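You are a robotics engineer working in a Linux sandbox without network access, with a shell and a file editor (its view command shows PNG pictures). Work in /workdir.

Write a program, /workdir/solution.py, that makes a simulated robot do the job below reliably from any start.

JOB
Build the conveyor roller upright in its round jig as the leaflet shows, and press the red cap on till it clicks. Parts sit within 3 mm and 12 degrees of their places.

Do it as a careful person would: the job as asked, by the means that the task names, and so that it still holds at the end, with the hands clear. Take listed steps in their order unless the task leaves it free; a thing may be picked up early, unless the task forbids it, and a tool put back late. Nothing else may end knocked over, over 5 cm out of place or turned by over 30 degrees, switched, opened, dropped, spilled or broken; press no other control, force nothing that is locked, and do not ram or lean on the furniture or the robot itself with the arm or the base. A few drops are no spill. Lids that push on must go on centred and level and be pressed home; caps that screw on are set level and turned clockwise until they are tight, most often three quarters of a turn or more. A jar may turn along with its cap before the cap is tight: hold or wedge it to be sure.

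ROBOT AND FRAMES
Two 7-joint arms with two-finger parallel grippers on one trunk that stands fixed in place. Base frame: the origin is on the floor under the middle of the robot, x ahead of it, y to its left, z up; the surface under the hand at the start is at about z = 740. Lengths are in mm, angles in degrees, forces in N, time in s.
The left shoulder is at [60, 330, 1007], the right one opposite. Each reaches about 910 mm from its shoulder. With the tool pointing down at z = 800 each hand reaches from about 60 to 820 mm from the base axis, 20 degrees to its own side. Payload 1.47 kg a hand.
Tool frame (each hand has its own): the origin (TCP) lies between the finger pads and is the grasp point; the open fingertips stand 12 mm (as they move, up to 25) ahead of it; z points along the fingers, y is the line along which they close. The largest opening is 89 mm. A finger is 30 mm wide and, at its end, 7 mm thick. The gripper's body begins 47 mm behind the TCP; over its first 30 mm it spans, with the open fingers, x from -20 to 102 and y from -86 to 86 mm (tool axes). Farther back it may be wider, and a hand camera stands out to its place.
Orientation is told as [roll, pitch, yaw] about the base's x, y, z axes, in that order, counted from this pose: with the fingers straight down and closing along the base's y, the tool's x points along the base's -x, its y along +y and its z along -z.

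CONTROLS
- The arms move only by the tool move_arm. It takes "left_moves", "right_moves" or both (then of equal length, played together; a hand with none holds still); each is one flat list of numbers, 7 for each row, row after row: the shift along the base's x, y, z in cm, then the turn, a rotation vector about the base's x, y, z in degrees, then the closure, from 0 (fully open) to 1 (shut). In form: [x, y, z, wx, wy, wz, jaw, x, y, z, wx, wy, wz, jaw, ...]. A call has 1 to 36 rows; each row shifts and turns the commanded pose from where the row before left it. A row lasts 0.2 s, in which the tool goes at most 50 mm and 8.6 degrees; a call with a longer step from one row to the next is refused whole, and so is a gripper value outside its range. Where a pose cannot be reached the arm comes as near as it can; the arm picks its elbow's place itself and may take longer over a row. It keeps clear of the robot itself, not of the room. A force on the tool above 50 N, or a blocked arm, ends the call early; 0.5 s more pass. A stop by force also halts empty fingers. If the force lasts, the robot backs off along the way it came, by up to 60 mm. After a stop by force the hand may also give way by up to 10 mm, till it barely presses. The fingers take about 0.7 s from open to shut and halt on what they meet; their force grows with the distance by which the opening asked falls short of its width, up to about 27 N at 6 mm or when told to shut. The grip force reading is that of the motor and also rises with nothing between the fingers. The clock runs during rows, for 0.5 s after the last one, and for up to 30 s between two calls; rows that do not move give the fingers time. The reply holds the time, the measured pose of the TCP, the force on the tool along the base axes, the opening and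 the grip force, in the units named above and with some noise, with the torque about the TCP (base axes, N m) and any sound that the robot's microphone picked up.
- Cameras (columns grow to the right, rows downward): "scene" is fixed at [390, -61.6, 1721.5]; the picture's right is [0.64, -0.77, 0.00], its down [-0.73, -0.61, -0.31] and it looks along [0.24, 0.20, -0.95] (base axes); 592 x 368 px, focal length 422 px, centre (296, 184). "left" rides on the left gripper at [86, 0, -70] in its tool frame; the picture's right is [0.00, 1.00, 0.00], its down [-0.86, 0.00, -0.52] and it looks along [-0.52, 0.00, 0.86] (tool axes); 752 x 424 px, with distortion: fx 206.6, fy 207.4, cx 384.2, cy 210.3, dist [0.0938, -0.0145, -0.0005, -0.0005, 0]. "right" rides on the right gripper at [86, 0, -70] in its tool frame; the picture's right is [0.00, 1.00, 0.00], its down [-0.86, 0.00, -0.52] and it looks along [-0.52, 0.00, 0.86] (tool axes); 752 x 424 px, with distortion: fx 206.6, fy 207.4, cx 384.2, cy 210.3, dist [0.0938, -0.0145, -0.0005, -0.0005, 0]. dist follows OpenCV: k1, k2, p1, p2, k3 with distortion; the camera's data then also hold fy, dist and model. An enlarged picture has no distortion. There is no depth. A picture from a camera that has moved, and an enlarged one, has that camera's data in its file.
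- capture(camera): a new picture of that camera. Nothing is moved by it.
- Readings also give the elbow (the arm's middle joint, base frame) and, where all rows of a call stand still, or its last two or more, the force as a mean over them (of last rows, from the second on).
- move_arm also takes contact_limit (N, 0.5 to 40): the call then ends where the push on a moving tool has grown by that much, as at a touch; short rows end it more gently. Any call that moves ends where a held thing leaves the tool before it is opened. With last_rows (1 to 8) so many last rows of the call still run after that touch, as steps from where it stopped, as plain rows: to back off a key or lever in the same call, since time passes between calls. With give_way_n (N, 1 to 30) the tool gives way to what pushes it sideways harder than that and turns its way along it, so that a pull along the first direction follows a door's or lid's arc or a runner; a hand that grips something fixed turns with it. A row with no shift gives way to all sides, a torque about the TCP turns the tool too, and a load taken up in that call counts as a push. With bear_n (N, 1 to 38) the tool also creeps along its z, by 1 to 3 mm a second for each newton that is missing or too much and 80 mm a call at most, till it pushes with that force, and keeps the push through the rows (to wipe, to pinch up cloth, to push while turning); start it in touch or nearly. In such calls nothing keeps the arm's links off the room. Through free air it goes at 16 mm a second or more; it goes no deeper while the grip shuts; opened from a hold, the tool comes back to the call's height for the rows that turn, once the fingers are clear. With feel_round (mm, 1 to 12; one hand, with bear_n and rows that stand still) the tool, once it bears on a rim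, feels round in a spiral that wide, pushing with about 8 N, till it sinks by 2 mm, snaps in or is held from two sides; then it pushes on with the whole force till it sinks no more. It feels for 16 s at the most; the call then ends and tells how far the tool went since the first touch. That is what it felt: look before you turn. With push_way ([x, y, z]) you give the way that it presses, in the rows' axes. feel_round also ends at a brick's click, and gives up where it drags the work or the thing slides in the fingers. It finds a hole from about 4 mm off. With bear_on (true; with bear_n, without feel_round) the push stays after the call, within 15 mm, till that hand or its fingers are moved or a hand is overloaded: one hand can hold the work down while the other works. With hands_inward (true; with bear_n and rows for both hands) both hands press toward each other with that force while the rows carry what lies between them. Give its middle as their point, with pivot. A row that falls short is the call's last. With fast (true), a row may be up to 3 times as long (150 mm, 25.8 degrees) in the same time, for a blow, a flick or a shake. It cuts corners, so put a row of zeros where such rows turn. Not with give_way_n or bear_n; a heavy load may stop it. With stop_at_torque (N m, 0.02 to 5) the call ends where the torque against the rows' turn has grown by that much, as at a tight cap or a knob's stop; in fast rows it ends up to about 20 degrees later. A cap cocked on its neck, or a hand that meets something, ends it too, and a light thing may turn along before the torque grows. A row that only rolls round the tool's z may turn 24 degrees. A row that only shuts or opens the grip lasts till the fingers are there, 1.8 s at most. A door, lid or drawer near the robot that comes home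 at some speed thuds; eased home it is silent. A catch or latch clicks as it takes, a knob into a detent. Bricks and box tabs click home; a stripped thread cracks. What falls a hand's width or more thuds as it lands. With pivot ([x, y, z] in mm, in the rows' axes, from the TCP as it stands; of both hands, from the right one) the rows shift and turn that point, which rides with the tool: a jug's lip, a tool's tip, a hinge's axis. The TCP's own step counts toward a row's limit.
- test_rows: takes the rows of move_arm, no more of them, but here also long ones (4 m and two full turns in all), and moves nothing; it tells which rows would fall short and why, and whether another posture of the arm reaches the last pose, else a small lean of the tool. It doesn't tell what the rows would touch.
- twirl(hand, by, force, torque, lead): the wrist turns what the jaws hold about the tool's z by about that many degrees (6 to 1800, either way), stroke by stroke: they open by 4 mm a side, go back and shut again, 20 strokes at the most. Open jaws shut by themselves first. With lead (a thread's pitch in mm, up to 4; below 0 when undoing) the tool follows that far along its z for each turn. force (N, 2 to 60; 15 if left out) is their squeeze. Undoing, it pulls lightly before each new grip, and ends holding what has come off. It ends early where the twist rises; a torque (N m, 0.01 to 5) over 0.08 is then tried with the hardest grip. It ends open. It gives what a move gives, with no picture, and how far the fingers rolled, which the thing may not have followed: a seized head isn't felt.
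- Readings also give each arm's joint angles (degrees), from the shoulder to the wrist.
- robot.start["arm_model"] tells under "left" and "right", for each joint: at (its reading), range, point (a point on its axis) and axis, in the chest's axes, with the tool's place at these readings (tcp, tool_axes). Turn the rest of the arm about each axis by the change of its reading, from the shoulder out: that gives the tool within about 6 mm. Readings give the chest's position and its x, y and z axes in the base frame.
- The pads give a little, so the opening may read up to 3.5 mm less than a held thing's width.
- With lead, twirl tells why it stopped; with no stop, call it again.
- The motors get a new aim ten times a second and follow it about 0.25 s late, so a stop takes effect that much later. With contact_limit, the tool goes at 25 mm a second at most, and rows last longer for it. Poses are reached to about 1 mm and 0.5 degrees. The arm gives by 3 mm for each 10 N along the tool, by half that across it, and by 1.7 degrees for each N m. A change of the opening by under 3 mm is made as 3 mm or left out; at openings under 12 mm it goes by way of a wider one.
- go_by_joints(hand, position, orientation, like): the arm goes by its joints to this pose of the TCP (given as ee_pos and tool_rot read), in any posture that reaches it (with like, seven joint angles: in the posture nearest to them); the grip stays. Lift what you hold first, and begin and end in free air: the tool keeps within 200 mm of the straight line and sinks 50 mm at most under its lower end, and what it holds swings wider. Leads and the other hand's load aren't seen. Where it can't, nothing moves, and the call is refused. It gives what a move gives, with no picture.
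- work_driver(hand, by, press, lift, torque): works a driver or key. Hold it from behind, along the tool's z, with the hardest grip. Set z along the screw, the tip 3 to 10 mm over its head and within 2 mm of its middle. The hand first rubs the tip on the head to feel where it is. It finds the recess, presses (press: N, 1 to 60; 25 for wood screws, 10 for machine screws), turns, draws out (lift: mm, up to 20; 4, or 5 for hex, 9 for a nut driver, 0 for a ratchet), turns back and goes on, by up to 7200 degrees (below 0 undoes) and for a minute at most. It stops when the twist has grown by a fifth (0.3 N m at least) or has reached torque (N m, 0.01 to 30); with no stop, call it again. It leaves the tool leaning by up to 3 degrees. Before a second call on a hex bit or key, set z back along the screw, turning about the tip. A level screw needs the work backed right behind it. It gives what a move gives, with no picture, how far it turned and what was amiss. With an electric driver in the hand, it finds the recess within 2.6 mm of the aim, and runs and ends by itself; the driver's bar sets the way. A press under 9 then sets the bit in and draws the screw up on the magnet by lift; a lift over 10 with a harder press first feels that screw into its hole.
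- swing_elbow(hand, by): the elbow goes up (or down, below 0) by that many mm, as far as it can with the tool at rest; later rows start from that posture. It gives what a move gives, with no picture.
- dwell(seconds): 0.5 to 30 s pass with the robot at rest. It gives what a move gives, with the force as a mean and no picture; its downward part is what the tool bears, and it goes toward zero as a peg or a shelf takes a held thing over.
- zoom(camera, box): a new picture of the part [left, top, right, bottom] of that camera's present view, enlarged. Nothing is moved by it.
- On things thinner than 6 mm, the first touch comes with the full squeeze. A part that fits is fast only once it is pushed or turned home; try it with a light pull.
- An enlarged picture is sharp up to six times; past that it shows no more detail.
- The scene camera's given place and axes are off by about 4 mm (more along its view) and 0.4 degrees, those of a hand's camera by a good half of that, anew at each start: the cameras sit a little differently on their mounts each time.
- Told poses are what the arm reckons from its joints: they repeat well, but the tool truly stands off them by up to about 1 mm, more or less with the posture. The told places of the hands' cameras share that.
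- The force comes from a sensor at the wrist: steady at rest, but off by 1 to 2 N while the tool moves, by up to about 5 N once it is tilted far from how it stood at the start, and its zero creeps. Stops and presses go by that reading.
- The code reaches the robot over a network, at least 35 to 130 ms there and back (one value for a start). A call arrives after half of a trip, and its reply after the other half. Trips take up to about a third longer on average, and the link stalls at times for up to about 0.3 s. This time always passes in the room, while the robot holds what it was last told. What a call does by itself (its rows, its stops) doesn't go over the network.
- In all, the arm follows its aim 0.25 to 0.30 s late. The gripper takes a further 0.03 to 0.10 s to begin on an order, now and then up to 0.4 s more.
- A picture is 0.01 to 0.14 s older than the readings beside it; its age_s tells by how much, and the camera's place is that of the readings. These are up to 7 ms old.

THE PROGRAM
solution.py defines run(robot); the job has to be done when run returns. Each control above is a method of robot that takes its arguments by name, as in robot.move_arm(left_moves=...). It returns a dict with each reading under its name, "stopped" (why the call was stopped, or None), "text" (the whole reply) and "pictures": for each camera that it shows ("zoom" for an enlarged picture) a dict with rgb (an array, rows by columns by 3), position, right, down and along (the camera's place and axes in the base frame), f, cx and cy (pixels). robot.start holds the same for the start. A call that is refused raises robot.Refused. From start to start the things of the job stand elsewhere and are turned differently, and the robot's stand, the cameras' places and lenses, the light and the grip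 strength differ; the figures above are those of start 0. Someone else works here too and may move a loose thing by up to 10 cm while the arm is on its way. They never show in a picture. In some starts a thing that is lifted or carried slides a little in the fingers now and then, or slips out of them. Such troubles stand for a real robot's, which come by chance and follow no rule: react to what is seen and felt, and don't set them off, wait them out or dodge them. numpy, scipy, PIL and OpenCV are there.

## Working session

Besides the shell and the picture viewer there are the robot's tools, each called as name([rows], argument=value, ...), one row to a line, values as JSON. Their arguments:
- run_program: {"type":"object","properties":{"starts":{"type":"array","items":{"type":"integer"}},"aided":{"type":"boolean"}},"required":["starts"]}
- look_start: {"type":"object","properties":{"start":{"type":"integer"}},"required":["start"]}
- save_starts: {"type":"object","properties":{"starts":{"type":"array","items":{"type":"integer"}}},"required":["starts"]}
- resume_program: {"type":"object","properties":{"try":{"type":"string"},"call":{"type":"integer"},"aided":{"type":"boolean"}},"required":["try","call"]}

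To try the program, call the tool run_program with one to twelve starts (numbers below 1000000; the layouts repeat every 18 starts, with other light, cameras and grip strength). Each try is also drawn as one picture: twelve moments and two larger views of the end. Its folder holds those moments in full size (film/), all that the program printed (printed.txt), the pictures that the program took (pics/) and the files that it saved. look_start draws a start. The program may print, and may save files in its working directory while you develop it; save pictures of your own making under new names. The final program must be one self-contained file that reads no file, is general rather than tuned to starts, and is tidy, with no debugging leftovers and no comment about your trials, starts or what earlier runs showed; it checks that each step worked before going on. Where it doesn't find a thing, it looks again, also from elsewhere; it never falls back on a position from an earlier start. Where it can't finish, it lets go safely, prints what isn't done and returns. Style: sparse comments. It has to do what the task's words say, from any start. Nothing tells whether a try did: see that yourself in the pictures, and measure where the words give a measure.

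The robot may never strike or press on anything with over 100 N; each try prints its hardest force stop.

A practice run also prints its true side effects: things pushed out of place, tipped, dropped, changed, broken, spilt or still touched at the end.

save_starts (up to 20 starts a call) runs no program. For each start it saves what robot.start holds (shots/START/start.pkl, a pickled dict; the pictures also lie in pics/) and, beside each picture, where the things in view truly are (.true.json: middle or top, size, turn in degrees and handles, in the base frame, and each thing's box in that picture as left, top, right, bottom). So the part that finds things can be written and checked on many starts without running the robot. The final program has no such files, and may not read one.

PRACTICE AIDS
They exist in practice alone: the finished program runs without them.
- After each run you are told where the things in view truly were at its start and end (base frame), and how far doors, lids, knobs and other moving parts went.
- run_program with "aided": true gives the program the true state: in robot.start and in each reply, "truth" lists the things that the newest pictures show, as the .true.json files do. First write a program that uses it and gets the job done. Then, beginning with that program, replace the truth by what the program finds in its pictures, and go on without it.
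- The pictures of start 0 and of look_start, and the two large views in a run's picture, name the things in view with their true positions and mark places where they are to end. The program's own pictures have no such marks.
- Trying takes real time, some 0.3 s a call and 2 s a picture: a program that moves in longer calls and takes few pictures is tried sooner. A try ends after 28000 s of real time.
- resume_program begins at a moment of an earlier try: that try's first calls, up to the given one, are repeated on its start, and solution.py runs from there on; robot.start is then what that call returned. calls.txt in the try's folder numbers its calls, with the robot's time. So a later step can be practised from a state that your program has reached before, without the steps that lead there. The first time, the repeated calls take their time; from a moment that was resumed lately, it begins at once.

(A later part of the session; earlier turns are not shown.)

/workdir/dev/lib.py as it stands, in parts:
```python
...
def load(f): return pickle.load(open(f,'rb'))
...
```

```bash
cd /workdir && sed -n 1,520p solution.py
```

```text
"""Builds the conveyor roller in its jig.

Parts are pinched with the fingers' corners and the hand leaning, so that the hand's
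camera looks down the bore and the hand can follow each part down the shaft.
Lengths are in mm, angles in degrees.
"""
import re
from contextlib import suppress
from dataclasses import dataclass, field, replace
from functools import lru_cache
from itertools import product

import cv2
import numpy as np
from scipy import ndimage
from scipy.spatial.transform import Rotation

UP = np.array([0.0, 0.0, 1.0])
TOOL_AT_REST = np.diag([-1.0, 1.0, -1.0])
LEAN = 47.0
SKIM = 1.2
HOVER = 50.0
FULL_OPENING = 89.0
CAMERA_PLACE = np.array([86.0, 0.0, -70.7])
CAMERA_AXES = np.array([[0.0, 1.0, 0.0], [-0.8563, 0.0, -0.5165], [-0.5165, 0.0, 0.8563]])


class Setback(Exception):
    """A step did not work, and may be tried again."""


class OutOfReach(Setback):
    """An arm did not get to where it was sent."""


class GiveUp(Exception):
    """The job cannot be finished."""


# ---------------------------------------------------------------- geometry

def unit(v):
    v = np.asarray(v, float)
    return v / np.linalg.norm(v, axis=-1, keepdims=True)


def length(v):
    return float(np.linalg.norm(v))


def turn(vector):
    return cv2.Rodrigues(np.radians(np.asarray(vector, float)))[0]


def turn_of(matrix):
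    return np.degrees(Rotation.from_matrix(matrix).as_rotvec())


def turn_between(a, b):
    axis = np.cross(a, b)
    angle = np.degrees(np.arctan2(length(axis), a @ b))
    return turn(axis / max(length(axis), 1e-9) * angle)


def heading(azimuth):
    return np.array([np.cos(np.radians(azimuth)), np.sin(np.radians(azimuth)), 0.0])


def azimuth_of(v):
    return float(np.degrees(np.arctan2(v[1], v[0])))


def tilt_of(axis):
    return float(np.degrees(np.arccos(np.clip(axis[2], -1, 1))))


def wrap(angle, period=360.0):
    return (angle + period / 2) % period - period / 2


def leaning(azimuth, lean=LEAN):
    """Tool axes with the fingers leaning toward the azimuth and the camera on the far side."""
    c, s = np.cos(np.radians(lean)), np.sin(np.radians(lean))
    x, z = c * heading(azimuth) + s * UP, s * heading(azimuth) - c * UP
    return np.column_stack([x, np.cross(z, x), z])


def upright_lean(axis):
    """The hand's lean at which an axis, given in the tool frame, stands upright."""
    return float(np.degrees(np.arctan2(axis[0], -axis[2])))


def tip_reach(opening):
    return np.sqrt(52.0 ** 2 - (opening / 2 - 10) ** 2) - 27.0


def finger_corner(opening):
    """The corner of the pads that is lowest in a leaning hand, in the tool frame."""
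    return np.array([-15.0, 0.0, tip_reach(opening)])


# ---------------------------------------------------------------- arms

class Kinematics:
    def __init__(self, start, side):
        model = start["arm_model"][side]
        chest, axes = np.array(start["chest position"]), np.array(start["chest axes"])
        self.zero = np.array(model["at"])
        self.limits = np.array(model["range"]).T
        self.points = np.array(model["point"]) @ axes + chest
        self.axes = unit(np.array(model["axis"]) @ axes)
        self.tcp = np.array(model["tcp"]) @ axes + chest
        self.tool = (np.array(model["tool_axes"]) @ axes).T
        self.shoulder = self.points[0]
        to_wrist = (self.points[5] - self.tcp) @ self.tool
        self.hand_length, self.wrist_offset = -to_wrist[2], length(to_wrist[:2])
        self.outward = np.sign(self.shoulder[1] - chest[1])

    def forward(self, joints):
        rot, shift, points, axes = np.eye(3), np.zeros(3), [], []
        for point, axis, change in zip(self.points, self.axes, joints - self.zero):
            points.append(rot @ point + shift)
            axes.append(rot @ axis)
            step = turn(axis * change)
            shift = shift + rot @ (point - step @ point)
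            rot = rot @ step
        return rot @ self.tcp + shift, rot @ self.tool, np.array(points), np.array(axes)

    def wrist(self, pos, rot):
        """About where the back of the hand and the wrist, which is set off to its side, are for a pose."""
        back = pos - self.hand_length * rot[:, 2]
        return back, back + self.wrist_offset * rot[:, :2] @ unit((self.shoulder - back) @ rot[:, :2])

    def elbow_out(self, points):
        return self.outward * (points[3, 1] - self.shoulder[1])

    def bulge(self, *postures):
        """How far out the elbow gets on a way through the postures."""
        return max(self.elbow_out(self.forward(joints)[2])
                   for a, b in zip(postures, postures[1:]) for joints in np.linspace(a, b, 7))

    def solve(self, pos, rot, seed):
        """Joints for a pose, with the elbow up and off the room at the robot's side."""
        joints = np.array(seed, float)
        liking = np.diag([0.0, 0.0, 1.0, 0.0, 0.45, 0.0, 0.0])
        for _ in range(60):
            at, axes_at, points, axes = self.forward(joints)
            miss = np.r_[pos - at, 4 * turn_of(rot @ axes_at.T)]
            pose_rates = np.vstack([np.radians(np.cross(axes, at - points)).T, 4 * axes.T])
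            out = max(self.elbow_out(points) + 10, 0.0)
            out_rates = np.zeros(7)
            if out:
                out_rates[:3] = self.outward * np.radians(np.cross(axes, points[3] - points))[:3, 1]
            step = np.linalg.lstsq(np.vstack([20 * pose_rates, liking, 2 * out_rates, np.eye(7)]),
                                   np.r_[20 * miss, -liking @ joints, -2 * out, np.zeros(7)], rcond=None)[0]
            step *= min(1.0, 15 / max(np.abs(step).max(), 1e-9))
            joints = np.clip(joints + step, self.limits[0] + 6, self.limits[1] - 6)
            if np.abs(step).max() < 0.2:
                break
        stretch = length(points[5] - points[0])
        if length(miss) > 1.5 or self.elbow_out(points) > 25 or stretch > 644 or abs(joints[2]) > 48:
            return None
        return joints, length(liking @ joints) + max(stretch - 620, 0)

    def postures(self, pos, rot):
        """The distinct postures for a pose, the easiest first."""
        bearing = azimuth_of(pos - self.shoulder)
        twist = wrap(bearing - azimuth_of(np.cross(UP, rot[:, 1])))
        bend = 55 - np.degrees(np.arcsin(rot[:, 2] @ heading(bearing)))
        side = -self.outward
        solved = [self.solve(pos, rot, [side * bearing, 25, 0, 105, roll, pitch, side * twist - roll])
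                  for roll, pitch in ((0, bend), (60, bend), (-60, bend), (110, 30), (-110, 30))]
        found = []
        for joints, _ in sorted(filter(None, solved), key=lambda solution: solution[1]):
            if all(abs(joints[4] - other[4]) > 30 for other in found):
                found.append(joints)
        return found

    def follow(self, joints, *poses, margin=3):
        """The joints after straight moves through poses, made with the least motion as the robot does it.
        None if the elbow would swing out or a joint would come within a margin of its limit."""
        allowed = max(32, self.elbow_out(self.forward(joints)[2]) + 1)
        for pos, rot in poses:
            for _ in range(70):
                at, axes_at, points, axes = self.forward(joints)
                miss = np.r_[pos - at, 4 * turn_of(rot @ axes_at.T)]
                if length(miss) < 0.1 or self.elbow_out(points) > allowed:
                    break
                rates = np.vstack([np.radians(np.cross(axes, at - points)).T, 4 * axes.T])
                step = np.linalg.lstsq(rates, miss * min(1.0, 12 / length(miss)), rcond=None)[0]
                joints = np.clip(joints + np.clip(step, -10, 10), self.limits[0] + 3, self.limits[1] - 3)
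            if length(miss) >= 0.1 or np.any((joints < self.limits[0] + margin) | (joints > self.limits[1] - margin)):
                return None
        return joints

    def route(self, joints, pos, rot, beyond=None):
        """The postures by which the arm gets to a pose with its elbow kept in.
        From there a straight move is to lead on to the posture `beyond`."""
        goals = self.postures(pos, rot)
        if beyond is None:
            goals = goals[:1]
        else:
            ends = [self.follow(goal, self.forward(beyond)[:2]) for goal in goals]
            fitting = [goal for goal, end in zip(goals, ends) if end is not None and abs(end[4] - beyond[4]) < 60]
            goals = [goal for goal in (self.follow(beyond, (pos, rot)), *fitting) if goal is not None] or goals[:1]
        rolls = np.arange(7) % 2 == 0
        routes = [stops + [goal] for goal in goals
                  for stops in ([], [np.where(rolls, goal, joints)], [np.where(rolls, joints, goal)])
                  if all(self.forward(stop)[0][0] > 250 for stop in stops)]
        return min(routes, default=None, key=lambda route: (
            max(self.bulge(joints, *route), 45) + 10 * len(route) + max(abs(route[-1][2]) - 30, 0)))


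class Arm:
    def __init__(self, robot, side):
        self.robot, self.side = robot, side
        self.kinematics = Kinematics(robot.start, side)
        self.lens = robot.start["pictures"][side]
        self.mount, self.unloaded = np.zeros(3), np.zeros(3)
        self.opening = FULL_OPENING
        self.parked = self.clicked = False
        self.unreached = []
        self.note(robot.start)
        self.aim, self.aim_rot = self.pos, self.rot

    def note(self, reply):
        def reading(name):
            return np.array(reply[f"{self.side}_{name}"], float)
        self.pos = reading("ee_pos")
        self.rot = Rotation.from_euler("xyz", reading("tool_rot"), degrees=True).as_matrix() @ TOOL_AT_REST
        self.force = reading("mean force" if f"{self.side}_mean force" in reply else "force")
        self.width = float(reading("grip_width"))
        self.joints = reading("joint angles")
        self.stopped = reply["stopped"]
        self.fell_short = "out of reach" in reply["text"]
        self.clicked |= bool(re.search(r"heard:.*(snap|click)", reply["text"]))

    def move(self, pos=None, rot=None, opening=None, step=40.0, rest=0, **options):
        """A straight move. Returns False if it was stopped on the way."""
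        pos = self.aim if pos is None else np.asarray(pos, float)
        rot = self.aim_rot if rot is None else rot
        self.opening = self.opening if opening is None else min(opening, FULL_OPENING)
        closure = 1 - self.opening / FULL_OPENING
        start, shift, spin = self.aim, pos - self.aim, turn_of(rot @ self.aim_rot.T)
        count = int(max(1, np.ceil(length(shift) / step), np.ceil(length(spin) / min(7.0, step))))
        rows = [[*shift / count / 10, *spin / count, closure]] * count + [[0] * 6 + [closure]] * rest
        self.aim, self.aim_rot = pos, rot
        for first in range(0, len(rows), 36):
            flat = [float(v) for row in rows[first:first + 36] for v in row]
            self.note(self.robot.move_arm(**{f"{self.side}_moves": flat}, **options))
            if self.stopped:
                if length(spin) > 1 or length(shift) < 1:
                    self.aim, self.aim_rot = self.pos, self.rot
                else:
                    self.aim = start + unit(shift) * ((self.pos - start) @ unit(shift))
                return False
            if self.fell_short:
                self.aim, self.aim_rot = self.pos, self.rot
                if length(pos - self.pos) > 10 or length(turn_of(rot @ self.rot.T)) > 6:
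                    self.fail(pos, rot)
                break
        return True

    def fail(self, pos, rot):
        self.unreached.append((pos, rot))
        raise OutOfReach(f"the {self.side} arm does not reach {np.round(pos)}")

    def go(self, pos=None, rot=None, **options):
        """A straight move that is meant to touch nothing."""
        if not self.move(pos, rot, **options):
            raise Setback(f"the {self.side} hand was stopped: {self.stopped}")

    def shift(self, by, **options):
        return self.move(self.aim + by, **options)

    def press_down(self, force, rows=6, aside=0.0):
        """Bears straight down with a force. Returns how far the hand sank."""
        before, force = self.pos[2], float(np.clip(force + self.unloaded[2], 1, 38))
        self.move(self.aim + aside, rest=rows - 1, bear_n=force, push_way=[0, 0, -1])
        self.aim = self.pos
        return before - self.pos[2]

    def ease_in(self):
        """Presses a held pin into the hole under it, giving way where the hole's edge pushes it aside."""
        push = np.zeros(3)
        for _ in range(9):
            sunk = self.press_down(7, aside=push / max(5, length(push) / 0.7))
            push = (self.force - self.unloaded) * [1, 1, 0]
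            if sunk < 2 and length(push) < 1.2:
                break

    def settle(self, pos, rot=None, within=0.5):
        """Moves to pos and takes out what the joints' friction leaves."""
        self.go(pos, rot, step=20, rest=2)
        for _ in range(4):
            if length((pos - self.pos)[:2]) < within:
                break
            self.go(self.aim + 0.7 * (pos - self.pos), rest=2)
        self.unloaded = self.force

    def travel(self, pos, rot, beyond=None):
        """A move by the joints through free air."""
        route = self.kinematics.route(self.joints, pos, rot, beyond)
        if route is None:
            self.fail(pos, rot)
        self.parked = False
        *stops, joints = route
        for between in stops:
            self.swing_by(between, pos)
        for stages in (1, 4, 12):
            for between in np.linspace(self.joints, joints, stages + 1)[1:-1]:
                self.swing_by(between, pos)
            if self.try_swing(pos, rot, joints):
                return
        self.go(pos, rot)

    def swing_by(self, joints, goal):
        at, axes, _, _ = self.kinematics.forward(joints)
        at[2] = max(at[2], min(goal[2], self.pos[2]))
        self.try_swing(at, axes, joints)

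    def try_swing(self, pos, rot, joints):
        angles = Rotation.from_matrix(rot @ TOOL_AT_REST).as_euler("xyz", degrees=True)
        try:
            self.note(self.robot.go_by_joints(hand=self.side, position=pos.tolist(), orientation=angles.tolist(),
                                              like=joints.tolist()))
        except self.robot.Refused:
            return False
        self.aim, self.aim_rot = (self.pos, self.rot) if self.stopped else (pos, rot)
        if self.stopped:
            raise Setback(f"the {self.side} arm was stopped: {self.stopped}")
        return True

    def look(self, point, zoom):
        """An enlarged picture round a point."""
        x, y, depth = CAMERA_AXES @ ((point - self.pos) @ self.rot - CAMERA_PLACE - self.mount)
        square = (x * x + y * y) / depth ** 2
        bend = 1 + np.dot(self.lens.get("dist", [0, 0])[:2], [square, square ** 2])
        middle = np.array([self.lens["cx"], self.lens["cy"]]) + self.lens["f"] * bend * np.array([x, y]) / depth
        size = np.array(self.lens["rgb"].shape[1::-1], float)
        half = size / 2 / zoom
        middle = np.clip(middle, half + 0.01, size - half - 0.01)
        box = np.r_[middle - half, middle + half].tolist()
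        picture = self.robot.zoom(camera=self.side, box=box)["pictures"]["zoom"]
        rot = np.column_stack([picture["right"], picture["down"], picture["along"]]) @ CAMERA_AXES
        return View(picture, self.pos + rot @ (CAMERA_PLACE + self.mount), (self.pos, rot, self.width))



# ---------------------------------------------------------------- pictures

class View:
    """An enlarged (so undistorted) picture, with the hand's pose and opening if a hand took it."""

    def __init__(self, picture, position=None, hand=None):
        self.rgb = np.asarray(picture["rgb"], np.float32)
        self.position = np.array(picture["position"] if position is None else position, float)
        self.axes = np.array([picture["right"], picture["down"], picture["along"]], float)
        self.focal = picture["f"]
        self.middle = np.array([picture["cx"], picture["cy"]]) - 0.5
        self.size = np.array(self.rgb.shape[1::-1])
        self.hand = hand
        self.fields = {}

    def project(self, points):
        local = (points - self.position) @ self.axes.T
        return self.middle + self.focal * local[..., :2] / np.maximum(local[..., 2:], 1.0)

    def onto(self, pixels, z):
        """Where the lines of sight through pixels meet a level plane."""
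        rays = (pixels - self.middle) / self.focal @ self.axes[:2] + self.axes[2]
        return self.position + rays * (z - self.position[2]) / rays[..., 2:]

    def scale(self, point):
        """Pixels a millimetre."""
        return self.focal / max((point - self.position) @ self.axes[2], 1.0)

    def sample(self, image, points):
        grid = self.project(points).astype(np.float32)
        return cv2.remap(image, grid, None, cv2.INTER_LINEAR)

    def edges(self, blur):
        """Edge normals as doubled angles, with faint and strong edges made about equal."""
        if not self.fields:
            soft = cv2.GaussianBlur(np.sqrt(self.rgb + 8), (0, 0), 1.0)
            gx, gy = (cv2.Sobel(soft, cv2.CV_32F, *order, scale=1 / 8) for order in ((1, 0), (0, 1)))
            xx, yy, xy = (gx * gx).sum(2), (gy * gy).sum(2), (gx * gy).sum(2)
            level = cv2.dilate(xx + yy, np.ones((5, 5))) + 8 * np.median(xx + yy) + 0.004
            self.fields[0] = np.dstack([xx - yy, 2 * xy]) / level[..., None]
        blur = round(2 * blur) / 2
        if blur not in self.fields:
            self.fields[blur] = cv2.GaussianBlur(self.fields[0], (0, 0), blur) * float(np.hypot(1, blur))
        return self.fields[blur]

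    def shows(self, points):
        """Which points are in the picture and not behind the fingers or the gripper's body."""
        pixels = self.project(points)
        seen = np.all((pixels > 3) & (pixels < self.size - 4), axis=-1)
        if self.hand:
            pos, rot, opening = self.hand
            eye, local = (self.position - pos) @ rot, (points - pos) @ rot
            for low, high in hand_boxes(opening):
                with np.errstate(divide="ignore", invalid="ignore"):
                    a, b = (low - eye) / (local - eye), (high - eye) / (local - eye)
                enter, leave = np.minimum(a, b).max(-1), np.maximum(a, b).min(-1)
                seen &= ~((enter < leave) & (enter < 1) & (leave > 0))
        return seen


def hand_boxes(opening):
    """The fingers, their links and the gripper's body as boxes in the tool frame."""
    half, tip = opening / 2, tip_reach(opening)
    boxes = [([-25, -52, -150], [27, 52, -45])]
    for low, high in (([-16, half, tip - 41], [16, half + 8, tip + 0.5]),
                      ([-10, half, tip - 56], [10, half + 17, tip - 7]),
                      ([-15, half + 6, -75], [15, half * 0.75 + 53, tip - 44])):
        boxes += [(low, high), ([low[0], -high[1], low[2]], [high[0], -low[1], high[2]])]
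    return np.array(boxes, float)


# ---------------------------------------------------------------- fitting shapes to pictures

@dataclass
class Pose:
    """A thing's middle and axes: z along its bore, x square to a flat if it is six-sided."""
    middle: np.ndarray
    rot: np.ndarray = field(default_factory=lambda: np.eye(3))
    match: float = 0.0

    @property
    def axis(self):
        return self.rot[:, 2]

    def at(self, height):
        return self.middle + height * self.axis

    def changed(self, change):
        return Pose(self.middle + change[:3], turn(change[3:]) @ self.rot)

    def inside(self, pos, rot):
        return Pose((self.middle - pos) @ rot, rot.T @ self.rot, self.match)

    def carried(self, pos, rot):
        return Pose(pos + rot @ self.middle, rot @ self.rot, self.match)


def line(a, b, count):
    """Points of an edge, each with the edge's direction."""
    a, b = np.array(a, float), np.array(b, float)
    return np.stack([np.linspace(a, b, count), np.tile(unit(b - a), (count, 1))], 1)


@lru_cache
def ring(radius, height, count=None):
    count = count or int(np.clip(6 * radius, 24, 60))
    angle = np.linspace(0, 2 * np.pi, count, endpoint=False)
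    c, s, zero = np.cos(angle), np.sin(angle), np.zeros(count)
    return np.stack([np.c_[radius * c, radius * s, zero + height], np.c_[-s, c, zero]], 1)


@lru_cache
def hexagon(across, height):
    sides = [(heading(a) * across / 2 + height * UP, heading(a + 90) * across * 0.24) for a in range(0, 360, 60)]
    return np.concatenate([line(middle - half, middle + half, 8) for middle, half in sides])


@lru_cache
def toothed(count, root, tip, height):
    flanks = [line([root + 0.8, side * 2.2, height], [tip - 0.6, side * 1.35, height], 2) for side in (-1, 1)]
    tooth = np.concatenate(flanks + [ring(tip, height, 1), ring(root, height, 1) @ turn(UP * 180 / count)])
    return np.concatenate([tooth @ turn(UP * 360 * k / count) for k in range(count)])


@dataclass(frozen=True)
class Shape:
    """A turned part. Heights count from its middle."""
    barrels: tuple          # radius, bottom, top
    rings: tuple            # radius, height
    hexagons: tuple = ()    # width across flats, height
    bore: float = 0.0
    teeth: tuple = ()       # count, root radius, tip radius, height of the faces
    prism: tuple = ()       # width across flats, bottom, top

    def outline(self, eye):
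        """The edges that are seen from a place in the part's own frame."""
        edges = [ring(*r) for r in self.rings] + [hexagon(*h) for h in self.hexagons]
        away = length(eye[:2])
        uprights = [(radius, azimuth_of(eye) + side * np.degrees(np.arccos(radius / away)), bottom, top)
                    for radius, bottom, top in self.barrels if away > radius for side in (-1, 1)]
        if self.prism:
            uprights += [(self.prism[0] / np.sqrt(3), angle, *self.prism[1:]) for angle in range(30, 360, 60)]
        for radius, angle, bottom, top in uprights:
            count = int(min((top - bottom) * away / length(eye) / 1.2, 40))
            if count > 1:
                edges.append(line(*(radius * heading(angle) + z * UP for z in (bottom + 1, top - 1)), count))
        if self.teeth:
            edges.append(toothed(*self.teeth) * np.array([1, 1, np.sign(eye[2])]))
        edges = np.concatenate(edges)
        return edges[~self.hides(edges[:, 0], eye)]

    def hides(self, points, eye):
        ray = eye - points
        ray[np.abs(ray) < 1e-6] = 1e-6
        nearest = -(points * ray)[:, :2].sum(1) / (ray * ray)[:, :2].sum(1)
        hidden = np.zeros(len(points), bool)
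        cores = ((self.prism[0] / 2 + 0.4, *self.prism[1:]),) if self.prism else ()
        for radius, bottom, top in self.barrels + cores:
            faces = [(z - points[:, 2]) / ray[:, 2] for z in (bottom + 0.1, top - 0.1)]
            enter, leave = np.clip(np.sort(faces, 0), 0, 1)
            closest = np.clip(nearest, enter, leave)
            off = [np.hypot(*(points + t[:, None] * ray)[:, :2].T) for t in (closest, enter, leave)]
            hidden |= (enter < leave) & (off[0] < radius - 0.05) & (np.maximum(off[1], off[2]) > self.bore + 0.05)
        return hidden


def matches(views, shape, pose, changes, blur):
    """How well the shape's edges lie on edges in the pictures, for each small change (shift, turn) of its pose."""
    total, count = np.zeros(len(changes)), 0
    spins = Rotation.from_rotvec(changes[:, 3:], degrees=True).as_matrix().transpose(0, 2, 1)
    for view in views:
```

```bash
cd /workdir && ls; ls shots | tr '\n' ' '; echo; ls shots/0 shots/0/pics; python - <<'E'
import json,glob
f=sorted(glob.glob('/workdir/shots/0/pics/*scene*.true.json'))[0]
d=json.load(open(f))
print(json.dumps(d)[:3000])
E
```

```text
dev
dev_bak034
dev_bak035
dev_bak040
dev_bak043
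m.png
pics
runs
shots
solution.py
start0
0 1 2 3 4 5 6 7 
shots/0:
pics
start.pkl

shots/0/pics:
000_left.json
000_left.png
000_left.true.json
000_right.json
000_right.png
000_right.true.json
000_scene.json
000_scene.png
000_scene.true.json
{"time_s": 0.0, "things": [{"name": "round roller jig", "centre": [709.0, 32.0, 766.0], "size": [90.0, 90.0, 41.0], "yaw": -38.0, "tilt": 0, "foot_top_z": [746.0, 787.0], "box": [334, 175, 373, 213]}, {"name": "six-sided roller shaft", "centre": [600.0, -11.0, 767.0], "size": [18.0, 18.0, 165.0], "yaw": -100.0, "tilt": 90, "foot_top_z": [758.0, 776.0], "box": [311, 215, 369, 263]}, {"name": "black conveyor wheel", "centre": [588.0, 185.0, 753.0], "size": [50.0, 50.0, 14.0], "yaw": 178.0, "tilt": 0, "foot_top_z": [746.0, 760.0], "box": [262, 182, 282, 202]}, {"name": "long white spacer", "centre": [561.0, 131.0, 764.0], "size": [19.0, 19.0, 36.0], "yaw": -30.0, "tilt": 0, "foot_top_z": [746.0, 782.0], "box": [277, 207, 286, 219]}, {"name": "black conveyor wheel", "centre": [668.0, 326.0, 753.0], "size": [50.0, 50.0, 14.0], "yaw": -9.0, "tilt": 0, "foot_top_z": [746.0, 760.0], "box": [241, 125, 261, 144]}, {"name": "short blue spacer", "centre": [560.0, -2.0, 757.0], "size": [19.0, 19.0, 22.0], "yaw": -66.0, "tilt": 0, "foot_top_z": [746.0, 768.0], "box": [321, 246, 330, 255]}, {"name": "black conveyor wheel", "centre": [724.0, 240.0, 753.0], "size": [50.0, 50.0, 14.0], "yaw": -76.0, "tilt": 0, "foot_top_z": [746.0, 760.0], "box": [281, 129, 301, 149]}, {"name": "orange drive gear", "centre": [698.0, -197.0, 754.0], "size": [42.0, 42.0, 16.0], "yaw": -39.0, "tilt": 0, "foot_top_z": [746.0, 762.0], "box": [420, 250, 440, 269]}, {"name": "yellow bearing bush", "centre": [643.0, -101.0, 753.0], "size": [22.0, 22.0, 14.0], "yaw": 134.0, "tilt":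 0, "foot_top_z": [746.0, 760.0], "box": [376, 246, 387, 256]}, {"name": "red retaining cap", "centre": [541.0, -271.0, 753.0], "size": [16.0, 16.0, 14.0], "yaw": -119.0, "tilt": 0, "foot_top_z": [746.0, 760.0]}, {"name": "roller kit board", "centre": [675.0, -10.0, 754.0], "size": [700.0, 300.0, 28.0], "yaw": -90.0, "tilt": 0, "foot_top_z": [740.0, 768.0], "box": [208, 91, 519, 358]}, {"name": "blue resist-coated plate", "centre": [222.0, 610.0, 1052.0], "size": [295.0, 200.0, 1.0], "yaw": -90.0, "tilt": 84, "foot_top_z": [953.0, 1152.0], "box": [0, 195, 23, 216]}]}
```

```bash
cd /workdir && sed -n 1455,2073p solution.py | head -330
```

```text
# ---------------------------------------------------------------- the job

class Job:
    def __init__(self, robot):
        self.robot = robot
        self.arms = [Arm(robot, side) for side in ("left", "right")]
        self.bench = Bench()
        self.planner = Planner(self.bench)
        self.load = self.overview = None
        self.surveys = 0

    # ---- getting about

    def hang(self, rot):
        """How far the held part reaches below the TCP."""
        if not self.load:
            return 0.0
        _, part, held = self.load
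        return -part.rims(held.carried(np.zeros(3), rot))[:, 2].min()

    def rise(self, arm):
        high = self.planner.over(arm, arm.aim, arm.aim_rot, self.hang(arm.aim_rot))
        if high[2] > arm.aim[2] + 1:
            straight = HOVER
            if self.bench.tip and length((arm.aim - self.bench.boss)[:2]) < 35:
                straight = max(HOVER, self.bench.tip.middle[2] + 45 - arm.aim[2])
            with suppress(OutOfReach):
                arm.go(arm.aim + min(straight, high[2] - arm.aim[2]) * UP, step=15)
                arm.go(high, step=30)

    def park(self, arm):
        if not arm.parked:
            self.rise(arm)
            arm.travel(*park_pose(arm))
            arm.parked = True

    def come_over(self, arm, pos, rot, joints=None):
        """Brings a hand high above a pose, at which the arm is to have the joints given."""
        for other in self.arms:
            if other is not arm:
                self.park(other)
        self.rise(arm)
        arm.travel(self.planner.over(arm, pos, rot, self.hang(rot)), rot, joints)

    def carry(self, pos, way):
        """Takes the held part to a place near a way, by a short and low path if there is one."""
        (arm, part, held), rot = self.load, way.rot
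        climb = max(pos[2] - arm.aim[2], 0) * UP
        paths = [[], [(arm.aim + climb / 2, arm.aim_rot)], [(arm.aim + climb, arm.aim_rot)],
                 [(arm.aim + climb + 45 * UP, arm.aim_rot), (pos + 45 * UP, rot)]]
        for waypoints in paths:
            if self.planner.passable(part, held, waypoints + [(pos, rot)], way):
                for waypoint in waypoints:
                    arm.go(*waypoint, step=25)
                break
        else:
            self.come_over(arm, pos, rot, way.joints)
        arm.go(pos, rot, step=25, rest=2)

    def feel_down(self, arm, by, step, force=4):
        """Lowers the hand. Returns False if it met something."""
        return arm.shift(-by * UP, step=step, contact_limit=force)

    # ---- looking

    def look_from(self, arm, eye, rot, point, zoom):
        self.come_over(arm, eye - rot @ CAMERA_PLACE, rot)
        arm.go(opening=FULL_OPENING, rest=2)
        return arm.look(point, zoom)

    def get_ready(self):
        for arm in self.arms:
            self.park(arm)
            arm.go(opening=FULL_OPENING, rest=1)
        self.bench.find_board([arm.look(np.array([600.0, 0.0, self.bench.top]), 1.1) for arm in self.arms])
        for arm in self.arms:
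            self.calibrate(arm)
        self.survey()

    def calibrate(self, arm):
        """Finds where the hand's camera truly sits, by the fingers' outline against the board."""
        found = []
        for ahead, aside in ((-20, 170), (20, 90), (-10, 230), (30, 30)):
            arm.mount = np.zeros(3)
            rot = leaning(0)
            eye = self.bench.middle + [ahead, aside * arm.kinematics.outward, 340]
            view = self.look_from(arm, eye, rot, eye - rot @ (CAMERA_PLACE - [0, 0, 5]), 2.6)
            (pos, rot, opening), view.hand = view.hand, None
            guesses = [Pose(pos + deeper * view.axes[2] + lower * view.axes[1], rot)
                       for deeper in (-7, 0, 7) for lower in (-5, 0, 5)]
            pads = best_fit([view], Pads(opening), guesses, [2, 2, 2, 0, 0, 0], blurs=(1, 0.5, 0.2), trust=0.001)
            found.append(pads.inside(pos, rot))
            if pads.match > 0.68:
                break
        if best_of(*found).match < 0.45:
            raise Setback(f"the {arm.side} camera does not see its fingers well")
        arm.mount = -best_of(*found).middle

    def survey(self):
        """Looks over the whole board, each time from somewhere else."""
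        bench = self.bench
        ahead, aside, height = ((-110, 170, 450), (-40, 110, 420), (-130, 250, 470), (-70, 210, 380))[self.surveys % 4]
        self.surveys += 1
        views = []
        for arm in self.arms:
            side = arm.kinematics.outward
            eye = bench.middle + [ahead, aside * side, height]
            views.append(self.look_from(arm, eye, leaning(0, 23), bench.middle + [-15, 170 * side, 0], height / 250))
        jig = bench.find_jig(views) or bench.jig
        if jig is None:
            raise Setback("the jig is not in sight")
        if bench.jig is None:
            self.gauge_jig(jig)
        elif length((jig.middle - bench.jig.middle)[:2]) > 8:
            known = bench.jig
            bench.place_jig(jig)
            try:
                bench.place_jig(self.measure_jig(self.look_at_stack()))
            except Setback:
                bench.place_jig(known)
        bench.find_board(views)
        bench.take_stock(views)

    def look_at_stack(self, aside=0):
        bench = self.bench
        back, height = (30, 230) if bench.tip is None else (180, 335)
        options = []
        for arm in self.arms:
            azimuth = azimuth_of(bench.boss - arm.kinematics.shoulder) + aside * arm.kinematics.outward
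            eye, rot = bench.boss - back * heading(azimuth) + height * UP, leaning(azimuth)
            options.append((self.planner.strain(arm, eye - rot @ CAMERA_PLACE, rot) + 40 * arm.parked, eye, rot, arm))
        _, eye, rot, arm = min(options, key=lambda option: option[0])
        return self.look_from(arm, eye, rot, bench.boss + (-10 if bench.tip is None else 70) * UP, 3.6)

    def gauge_jig(self, rough):
        """Measures the jig from right above, and by its size in the picture the height of the board."""
        bench = self.bench
        bench.jig = rough
        try:
            view = self.look_at_stack()
        finally:
            bench.jig = None
        guesses = [Pose(view.onto(view.project(rough.middle), rough.middle[2] + rise)) for rise in range(-16, 17, 8)]
        jig = best_fit([view], JIG.shape, guesses, [5, 5, 3, 0, 0, 0], blurs=(2.5, 1.2, 0.6, 0.3))
        jig = fit_closely([view], JIG.shape, jig, [1, 1, 4, 0, 0, 0])
        if jig.match < 0.55:
            raise Setback("the jig is not seen well")
        bench.jig, bench.top = jig, jig.middle[2] - JIG.height / 2

    def measure_jig(self, view):
        bench = self.bench
        shape = JIG_BASE if bench.tip else JIG.shape
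        jig = best_of(*(fit_closely([view], shape, bench.jig, [aside, aside, 0, 0, 0, 0]) for aside in (3, 0.8)))
        if jig.match < 0.3:
            raise Setback("the jig is not where it was")
        return jig

    def measure_tip(self, view, free, spread, needed):
        """Measures where the shaft's tip is and how its flats are turned. Returns whether it was seen well."""
        bench = self.bench
        shape = shaft_top(free)
        guess = Pose(np.r_[bench.tip.middle[:2], bench.boss[2] + SHAFT.height - BOTTOM_PIN], bench.tip.rot)
        tip = fit_closely([view], replace(shape, hexagons=(), prism=()), guess, [spread, spread, 0, 0, 0, 0])
        if shape.hexagons:
            turned = [Pose(tip.middle, tip.rot @ turn(UP * angle)) for angle in range(-30, 30, 3)]
            tip = max(turned, key=lambda pose: match_of([view], shape, pose, 0.2))
            tip = fit([view], shape, tip, [0.2, 0.2, 0.3, 0, 0, 2], blurs=(0.2, 0.1))
        if tip.match > needed:
            bench.tip = tip
        return tip.match > needed

    def inspect(self, part):
        """The part's pose if it is in the jig or on the shaft."""
        bench = self.bench
        for aside in (0, 25 if self.surveys % 2 else -25):
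            view = self.look_at_stack(aside)
            jig = self.measure_jig(view)
            # From this far, a small difference is the camera's error.
            if bench.tip and length(jig.middle - bench.jig.middle) < 6:
                view.position = view.position + bench.jig.middle - jig.middle
            else:
                bench.place_jig(jig)
            pose = bench.find_standing_shaft(view) if part is SHAFT else bench.find_on_shaft(view, part)
            if pose:
                return pose
        return None

    def locate(self, arm, part, expected):
        """Finds the part from high above, near where it was seen last."""
        bench = self.bench
        arm.go(opening=FULL_OPENING, rest=2)
        self.overview = view = arm.look(expected.middle, 2.6 if part is SHAFT else 3)
        if part is SHAFT:
            pose = right_way_round([view], [fit_lying_shaft([view], way) for way in (expected, flipped(expected))])
            poses = [pose, *find_lying_shaft(view, bench.top, 2)]
            pose = max(poses, key=lambda seen: seen.match * 0.5 ** bench.doubts(part, seen))
            pose = pose if pose.match > 0.2 else None
        else:
            pixels = [pixel for _, pixel in bench.candidates(view, part)]
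            pixels.sort(key=lambda pixel: length(pixel - view.project(expected.middle)))
            pose = recognise(view, part, bench.footings(view, part, pixels[:4]))
            if pose and (pose.match < part.sure or tilt_of(pose.axis) > 6):
                view = arm.look(pose.middle, 6 if part.width < 30 else 4.5)
                pose = recognise(view, part, bench.footings(view, part, [view.project(pose.middle)]))
        if pose is None:
            bench.mistaken.append((part, expected.middle))
            raise Setback(f"the {part.name} is not where it was seen")
        pose = bench.at_rest(view, part, pose, 6)
        bench.update(expected, part, pose)
        return pose

    def refine(self, arm, part, expected):
        """The part's pose from close above."""
        view = arm.look(expected.middle, 2.4 if part is SHAFT else 4)
        if part is SHAFT:
            pose = triangulate_shaft(self.overview, view, expected, self.bench.floor(expected.middle))
        else:
            pose = fit_part([view], part, expected, 1.5, 3)
        if pose.match > 0.65 * part.sure:
            return self.bench.at_rest(view, part, pose, 3.5)
        partly_hidden = part.colour in HUES and colour_share(view, part, expected) > 0.25
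        if partly_hidden and length(pose.middle - expected.middle) < 3:
            return expected
        self.bench.mistaken.append((part, pose.middle))
        raise Setback(f"the {part.name} is no longer under the hand")

    def holds(self):
        arm, part, held = self.load
        return abs(arm.width - part.span(held) + 0.7) < 3

    def look_in_hand(self, first=False):
        """Measures how the part sits between the fingers. Returns the picture."""
        arm, part, held = self.load
        if not self.holds():
            raise Setback(f"the {part.name} is not between the fingers")
        point, zoom = (held.at(35), 1.3) if part is SHAFT else (held.middle, 4 if part.width > 30 else 6)
        view = arm.look(arm.pos + arm.rot @ point, zoom)
        expected = held.carried(*view.hand[:2])
        pose = fit_held(view, part, expected)
        if first and not part.reversible:
            poses = pose, fit_held(view, part, replace(flipped(expected), match=0.0))
            pose = right_way_round([view], poses) if part is SHAFT else best_of(*poses)
        if pose.match < 0.55 * part.sure:
            raise Setback(f"the {part.name} sits badly between the fingers")
        self.load = arm, part, right_way_up(part, pose.inside(*view.hand[:2]))
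        return view

    # ---- picking up and putting down

    def approach(self, part, pose):
        """Brings a hand over a loose part. Returns its pose and a grip, if there is one."""
        planner = self.planner
        first = part is not SHAFT and planner.plan(self.arms, part, pose) or planner.lookout(self.arms, pose.middle)
        if first is None:
            self.bench.mistaken.append((part, pose.middle))
            raise Setback(f"the {part.name} is out of reach")
        self.come_over(first.arm, first.pos, first.rot, first.joints)
        pose = self.locate(first.arm, part, pose)
        grip = planner.plan(self.arms, part, pose)
        if grip and (grip.arm is not first.arm or length(grip.joints - first.joints) > 4):
            self.come_over(grip.arm, grip.pos, grip.rot, grip.joints)
        return pose, grip

    def hover(self, part, expected, grip):
        """Brings the open hand close above a part and corrects the grip by what it sees. Returns the part's pose."""
        bench, arm = self.bench, grip.arm
        arm.go(opening=FULL_OPENING)
        arm.go(grip.pos + HOVER * UP, grip.rot, step=30, rest=2)
        pose = self.refine(arm, part, expected)
        bench.update(expected, part, pose)
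        if part is SHAFT and not bench.posts and pose.middle[2] > bench.top + 14:
            bench.posts = [[*(pose.at(h) + aside * np.cross(UP, pose.axis))[:2], 6, pose.middle[2] + 1]
                           for h in (-37.5, 32.5) for aside in (-7, 0, 7)]
        if abs(pose.axis[2]) < 0.7:
            spin = turn(UP * wrap(azimuth_of(pose.axis) - azimuth_of(expected.axis), 180))
            grip.pos, grip.rot = expected.middle + spin @ (grip.pos - expected.middle), spin @ grip.rot
        grip.pos = grip.pos + pose.middle - expected.middle
        return pose

    def pick(self, part, expected, grip, lift=HOVER):
        """Takes the part from under the hand. Returns the pose that it had."""
        bench, planner = self.bench, self.planner
        pose = self.hover(part, expected, grip)
        turned_round = part is SHAFT and pose.axis @ expected.axis < 0
        if turned_round or planner.gap(grip.arm, grip.pos, grip.rot, grip.opening, bench.columns(pose)) < -1:
            expected, grip = pose, planner.plan(self.arms, part, pose)
            if grip is None:
                raise Setback(f"no hand can get at the {part.name}")
            self.come_over(grip.arm, grip.pos, grip.rot, grip.joints)
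            pose = self.hover(part, expected, grip)
        arm, span = grip.arm, part.span(grip.holding(part, pose))
        grip.pos = grip.pos + max(0, SKIM - planner.floor_gap(arm, grip.pos, grip.rot, span - 1.5)) * UP
        arm.go(opening=grip.opening)
        arm.settle(grip.pos + HOVER * UP, grip.rot, 0.8)
        self.reach_down(grip, part, span)
        held = replace(grip, pos=arm.pos, rot=arm.rot).holding(part, pose)
        bench.update(pose)
        self.load = arm, part, held
        arm.move(opening=0, rest=2)
        if not self.holds():
            raise Setback(f"the fingers missed the {part.name}")
        bench.bumps = []
        if part is not SHAFT and bench.on_base(pose.middle):
            arm.go(arm.aim + 2 * UP + 12 * unit((pose.middle - bench.boss) * [1, 1, 0]), step=4)
        arm.go(arm.aim + lift * UP, step=12, rest=2)
        return pose

    def reach_down(self, grip, part, span):
        """Lowers the open fingers round the part, as far as the surface under it lets them."""
        arm, bench = grip.arm, self.bench
        gap, gap_shut = (self.planner.floor_gap(arm, grip.pos, grip.rot, w) for w in (grip.opening, span - 1.5))
        beyond = gap + 3 if gap_shut < 4 else 0
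        if not (self.feel_down(arm, HOVER - 6, 4) and self.feel_down(arm, 6 + beyond, 1, 3)):
            touched = arm.pos[2] - (grip.pos[2] - gap)
            if touched > gap + 3:
                bench.bumps.append((grip.pos, grip.rot[:, 1]))
                raise Setback(f"the fingers met something beside the {part.name}")
            if beyond and abs(touched) < 3 and bench.off_board(grip.pos) < -25:
                bench.set_top(bench.top + touched / 2)
            arm.go(arm.aim + (gap - gap_shut + 1) * UP)
        arm.go(rest=2)

    def let_go(self, opening):
        arm, self.load = self.load[0], None
        arm.go(opening=opening, rest=1)

    def put_aside(self):
        arm, part, held = self.load
        way = self.planner.way_down(arm, self.arms, part, held)
        self.carry(way.entry, way)
```

```bash
cd /workdir && sed -n 1785,2073p solution.py
```

```text
        if self.feel_down(arm, 25, 3):
            self.feel_down(arm, 12, 1)
        self.let_go(way.opening)
        pose = held.carried(arm.pos, arm.rot)
        standing = abs(pose.axis[2]) > 0.7
        pose.middle[2] = self.bench.top + (part.height if standing else part.width) / 2
        pose.rot = pose.rot if standing else lying(azimuth_of(pose.axis))
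        self.bench.update(None, part, pose)
        self.rise(arm)
        return pose

    def make_room(self, part, pose):
        """Frees a part that no hand can get at: pushes it away from the jig, or moves its nearest loose neighbour."""
        bench = self.bench
        bench.bumps = []
        if part is not SHAFT and length((pose.middle - bench.boss)[:2]) < 70:
            way = self.planner.brushing(self.arms, pose)
            if way:
                return self.brush(way)
        for kind, other in sorted(bench.loose, key=lambda entry: length(entry[1].middle - pose.middle))[1:]:
            if length(other.middle - pose.middle) < 130 and self.planner.plan(self.arms, kind, other):
                return self.shift_aside(kind, other)
        raise Setback(f"no hand can get at the {part.name}")

    def brush(self, way):
        arm, across = way.arm, way.rot[:, 1]
        self.come_over(arm, way.pos, way.rot, way.joints)
        arm.go(opening=0, rest=1)
        arm.settle(way.pos + HOVER * UP, way.rot, 0.8)
        if not self.feel_down(arm, HOVER, 3):
            arm.go(arm.aim + 2 * UP)
        if arm.aim[2] < way.pos[2] + 6:
            arm.shift(2 * (self.bench.boss - way.pos) @ across * across, step=3, contact_limit=6)
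        self.rise(arm)

    def shift_aside(self, part, pose):
        pose, grip = self.approach(part, pose)
        if grip is None:
            raise Setback(f"no hand can get at the {part.name}")
        self.pick(part, pose, grip)
        self.put_aside()

    def fetch(self, part):
        """Ends with the part held so that it can go into the stack, after setting it down elsewhere if need be."""
        poses = [pose for kind, pose in self.bench.loose if kind is part]
        if not poses:
            raise Setback(f"the {part.name} is not in sight")
        pose = min(poses, key=lambda p: length(p.middle - self.bench.boss) + 400 * self.bench.doubts(part, p))
        for _ in range(4):
            pose, grip = self.approach(part, pose)
            if grip is None:
                self.make_room(part, pose)
                continue
            way = None if propped(part, self.pick(part, pose, grip)) else self.way_on()
            if way:
                return way
            pose = self.put_aside()
        raise Setback(f"the {part.name} cannot be held the right way")

    def take_off(self, part, pose):
        """Lifts a part that is stuck on the shaft off it."""
        grip = self.planner.confirmed(self.planner.grips(self.arms, part, pose))
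        if grip is None:
            raise Setback(f"no hand can get at the {part.name} on the shaft")
        self.come_over(grip.arm, grip.pos, grip.rot, grip.joints)
        self.pick(part, pose, grip, self.bench.tip.middle[2] + 10 - pose.at(-part.height / 2)[2])
        way = self.way_on()
        if way is None:
            raise Setback(f"the {part.name} is held the wrong way")
        return way

    def way_on(self):
        arm, part, held = self.load
        if next(self.planner.ways_on(arm, part, held), None) is None:
            return None
        self.look_in_hand(first=True)
        return self.planner.confirmed(self.planner.ways_on(*self.load), carrying=True)

    def clear_the_way(self):
        """Moves the parts that the stack would later bar the way to."""
        for part, pose in list(self.bench.loose):
            if part is not SHAFT and length((pose.middle - self.bench.boss)[:2]) < 200:
                grips = self.planner.grips(self.arms, part, pose, built=ORDER)
                if not grips or grips[0].cost > 130:
                    self.shift_aside(part, pose)

    # ---- building

    def stand_shaft(self, way):
        bench, arm = self.bench, way.arm
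        ahead = unit(way.rot[:, 2] * [1, 1, 0])
        inward = np.cross(UP, ahead) * np.sign(np.cross(UP, ahead) @ (arm.kinematics.shoulder - way.pos) + 1e-6)
        self.carry(way.pos + (BOTTOM_PIN + 25) * UP - 35 * ahead + 100 * inward, way)
        bench.place_jig(self.measure_jig(arm.look(bench.boss, 4)))
        self.look_in_hand()
        searches = [np.zeros(3)] + [1.8 * side * way for way in (ahead, inward) for side in (-1, 1)]
        for offset in searches + [3.4 * turn(UP * angle) @ ahead for angle in range(0, 360, 60)]:
            held = self.load[2]
            if not 38 < upright_lean(held.axis) < 100:
                break
            rot = turn_between(way.rot @ held.axis, UP) @ way.rot
            aim = bench.boss - rot @ held.at(-SHAFT.height / 2)
            arm.settle(aim + 20 * UP, rot, 1.0)
            arm.settle(aim + self.sight_hole() + offset + 12 * UP, rot, 0.4)
            if self.feel_down(arm, 12 + BOTTOM_PIN + 6, 1.4):
                arm.go(arm.aim + 45 * UP, step=10)
                raise Setback("the shaft missed the jig")
            arm.ease_in()
            self.look_in_hand()
            off = self.foot() - bench.boss
            if abs(off[2] + BOTTOM_PIN) < 6 and length(off[:2]) < 7:
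                bench.tip = Pose(bench.boss + (SHAFT.height - BOTTOM_PIN) * UP)
                self.let_go(way.opening + 10)
                arm.go(arm.aim - 45 * ahead, step=15)
                return
            arm.go(arm.aim + (10 - off[2]) * UP, step=10, rest=2)
        raise Setback("the shaft does not go into the jig")

    def sight_hole(self):
        """How much farther than reckoned the jig's hole is from the held shaft's foot, by a picture of both."""
        (arm, _, held), jig = self.load, self.bench.jig
        view = arm.look(self.bench.boss + 10 * UP, 6)
        shaft = held.carried(*view.hand[:2])
        boss = fit_closely([view], JIG_BOSS, jig, [1.5, 1.5, 0, 0, 0, 0])
        foot = fit_closely([view], SHAFT_FOOT, shaft, [1, 1, 0, 0, 0, 0])
        return (boss.middle - jig.middle - foot.middle + shaft.middle) * (min(boss.match, foot.match) > 0.25)

    def foot(self):
        """The middle of the held part's lower end."""
        arm, part, held = self.load
        return held.carried(arm.pos, arm.rot).at(-part.height / 2)

    def line_up(self, rot, nudge=0.0):
        """Brings the held part's bore right over the shaft's tip. Returns the tool axes."""
        arm, part, held = self.load
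        tip = self.bench.tip
        rot = turn_between(rot @ held.axis, UP) @ rot
        if part.six_sided:
            rot = turn(UP * wrap(azimuth_of(tip.rot[:, 0]) - azimuth_of(rot @ held.rot[:, 0]), 60)) @ rot
        arm.settle(tip.middle + nudge + 6 * UP - rot @ held.at(-part.height / 2), rot, 0.4)
        return rot

    def thread(self, way):
        bench = self.bench
        arm, part, held = self.load
        ahead = unit(way.rot[:, 2] * [1, 1, 0])
        lowest = (way.pos + way.rot @ held.middle)[2] - part.height / 2
        sight = way.rot @ (held.at(part.height / 2) - CAMERA_PLACE) + part.width / 2 * ahead
        slant = max(sight @ ahead / -sight[2], 0)
        back = part.width / 2 + max(16, (part.height + 40) * slant)
        self.carry(way.pos + (bench.tip.middle[2] + 10 - lowest) * UP - back * ahead, way)
        for nudge in (0, -1.5, 1.5):
            self.look_in_hand()
            if not 30 < upright_lean(self.load[2].axis) < 97:
                raise Setback(f"the {part.name} has swivelled between the fingers")
            if not self.measure_tip(arm.look(bench.tip.at(-15), 6), bench.tip.middle[2] - bench.seat, 4, 0.2):
                raise Setback("the shaft's tip is not where it was")
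            rot = self.line_up(way.rot, nudge * slant * ahead)
            if part.six_sided and abs(upright_lean(self.load[2].axis) - LEAN) < 4:
                self.measure_tip(self.look_in_hand(), bench.tip.middle[2] - bench.seat, 0.6, 0.45)
                self.line_up(rot)
            if self.slide_down(lowest):
                self.let_go(way.opening)
                arm.go(arm.aim + 1.5 * UP - (part.width / 2 + 32) * ahead, step=15)
                return
            arm.go(arm.aim + (bench.tip.middle[2] + 10 - self.foot()[2]) * UP, step=6)
            arm.go(arm.aim - back * ahead, rest=2)
        raise Setback(f"the {part.name} does not go down the shaft")

    def slide_down(self, lowest):
        """Lowers the held part along the shaft. Returns whether it got far enough to be let go."""
        (arm, part, _), bench = self.load, self.bench
        tip = bench.tip.middle[2]
        end = lowest - (2 if lowest < bench.seat + 1 else 0)
        enough = tip - (TOP_PIN + 5 if part.six_sided else 3 if part is CAP else 9)
        for twist in (15, -30, 45, 0) if part.six_sided else (0,):
            for z, step in ((tip - TOP_PIN - 5, 1.4), (lowest + 4, 4), (end, 1)):
                z, foot = max(z, end), self.foot()[2]
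                if z < foot - 0.3:
                    free = arm.move(arm.aim + bench.on_shaft(z) - bench.on_shaft(foot), step=step, contact_limit=5)
                    if not free and (self.foot()[2] < lowest + 8 or not self.holds() or arm.press_down(5, 3) < 2):
                        break
            if not self.holds():
                raise Setback(f"the {part.name} left the fingers")
            if self.foot()[2] < max(enough, lowest + 3):
                return True
            if not twist or self.foot()[2] > tip - 15:
                break
            axis, third = bench.on_shaft(arm.aim[2]), turn(UP * twist / 3)
            arm.go(arm.aim + 4 * UP)
            for _ in range(3):
                arm.go(axis + third @ (arm.aim - axis), third @ arm.aim_rot)
        return False

    def press_cap(self, cap):
        """Presses on the cap with the shut fingers, harder and harder, till it clicks."""
        bench, planner = self.bench, self.planner
        top = bench.on_shaft(cap.at(CAP.height / 2)[2])
        options = []
        for arm in self.arms:
            for lean in (12, 20, 30, 40, 50):
                for azimuth in range(-90, 91, 15):
                    rot = leaning(azimuth, lean)
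                    pos = top - rot @ finger_corner(0)
                    options.append(Reach(arm, pos, rot, 0, planner.strain(arm, pos, rot) + 2 * lean + 30 * arm.parked))
        way = planner.confirmed(options)
        if way is None:
            raise Setback("no hand can get at the cap's top")
        arm = way.arm
        self.come_over(arm, way.pos, way.rot, way.joints)
        arm.go(opening=0, rest=1)
        arm.settle(way.pos + 8 * UP)
        self.feel_down(arm, 16, 1, 3)
        for force in (14, 26, 38):
            arm.press_down(force, 11)
            if self.clicked():
                break
        arm.shift(25 * UP, step=5)
        if not self.clicked():
            raise Setback("the cap has not clicked")

    def clicked(self):
        return any(arm.clicked for arm in self.arms)

    def add(self, part, again):
        bench = self.bench
        pose = self.inspect(part) if again else None
        if pose is None or bench.stuck(part, pose):
            way = self.take_off(part, pose) if pose else self.fetch(part)
            for arm in self.arms:
                arm.clicked = False
            self.stand_shaft(way) if part is SHAFT else self.thread(way)
            pose = self.inspect(part)
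        if pose is None or bench.stuck(part, pose):
            raise Setback(f"the {part.name} is not in its place")
        if part is CAP:
            self.press_cap(pose)
            if self.inspect(part) is None:
                raise Setback("the cap came off")
        bench.count_in(part)

    def free_hands(self):
        if self.load:
            arm, part, _ = self.load
            if self.holds():
                self.put_aside()
            else:
                self.let_go(max(part.width, arm.width) + 14)
        for arm in self.arms:
            if not arm.parked:
                self.rise(arm)

    def persist(self, step, tries):
        """Tries a step till it works. After a setback the hands are freed and the bench is looked over."""
        for attempt in range(tries):
            try:
                if attempt:
                    self.free_hands()
                    if self.bench.jig:
                        self.survey()
                return step(attempt > 0)
            except Exception as trouble:
                print(f"Setback: {trouble}.")
        raise GiveUp

    def build(self):
        self.persist(lambda again: self.get_ready(), 4)
        try:
            self.persist(lambda again: self.clear_the_way(), 3)
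        except GiveUp:
            self.persist(lambda again: self.free_hands(), 3)
        for part in ORDER:
            self.persist(lambda again: self.add(part, again), 10)

    def withdraw(self):
        for step in (self.free_hands, *(lambda arm=arm: self.park(arm) for arm in self.arms)):
            try:
                step()
            except Exception as trouble:
                print(f"Setback: {trouble}.")


def run(robot):
    job = Job(robot)
    try:
        job.build()
    except GiveUp:
        print("Not done: " + ", ".join(part.name for part in ORDER[len(job.bench.built):]) + ".")
    job.withdraw()
```

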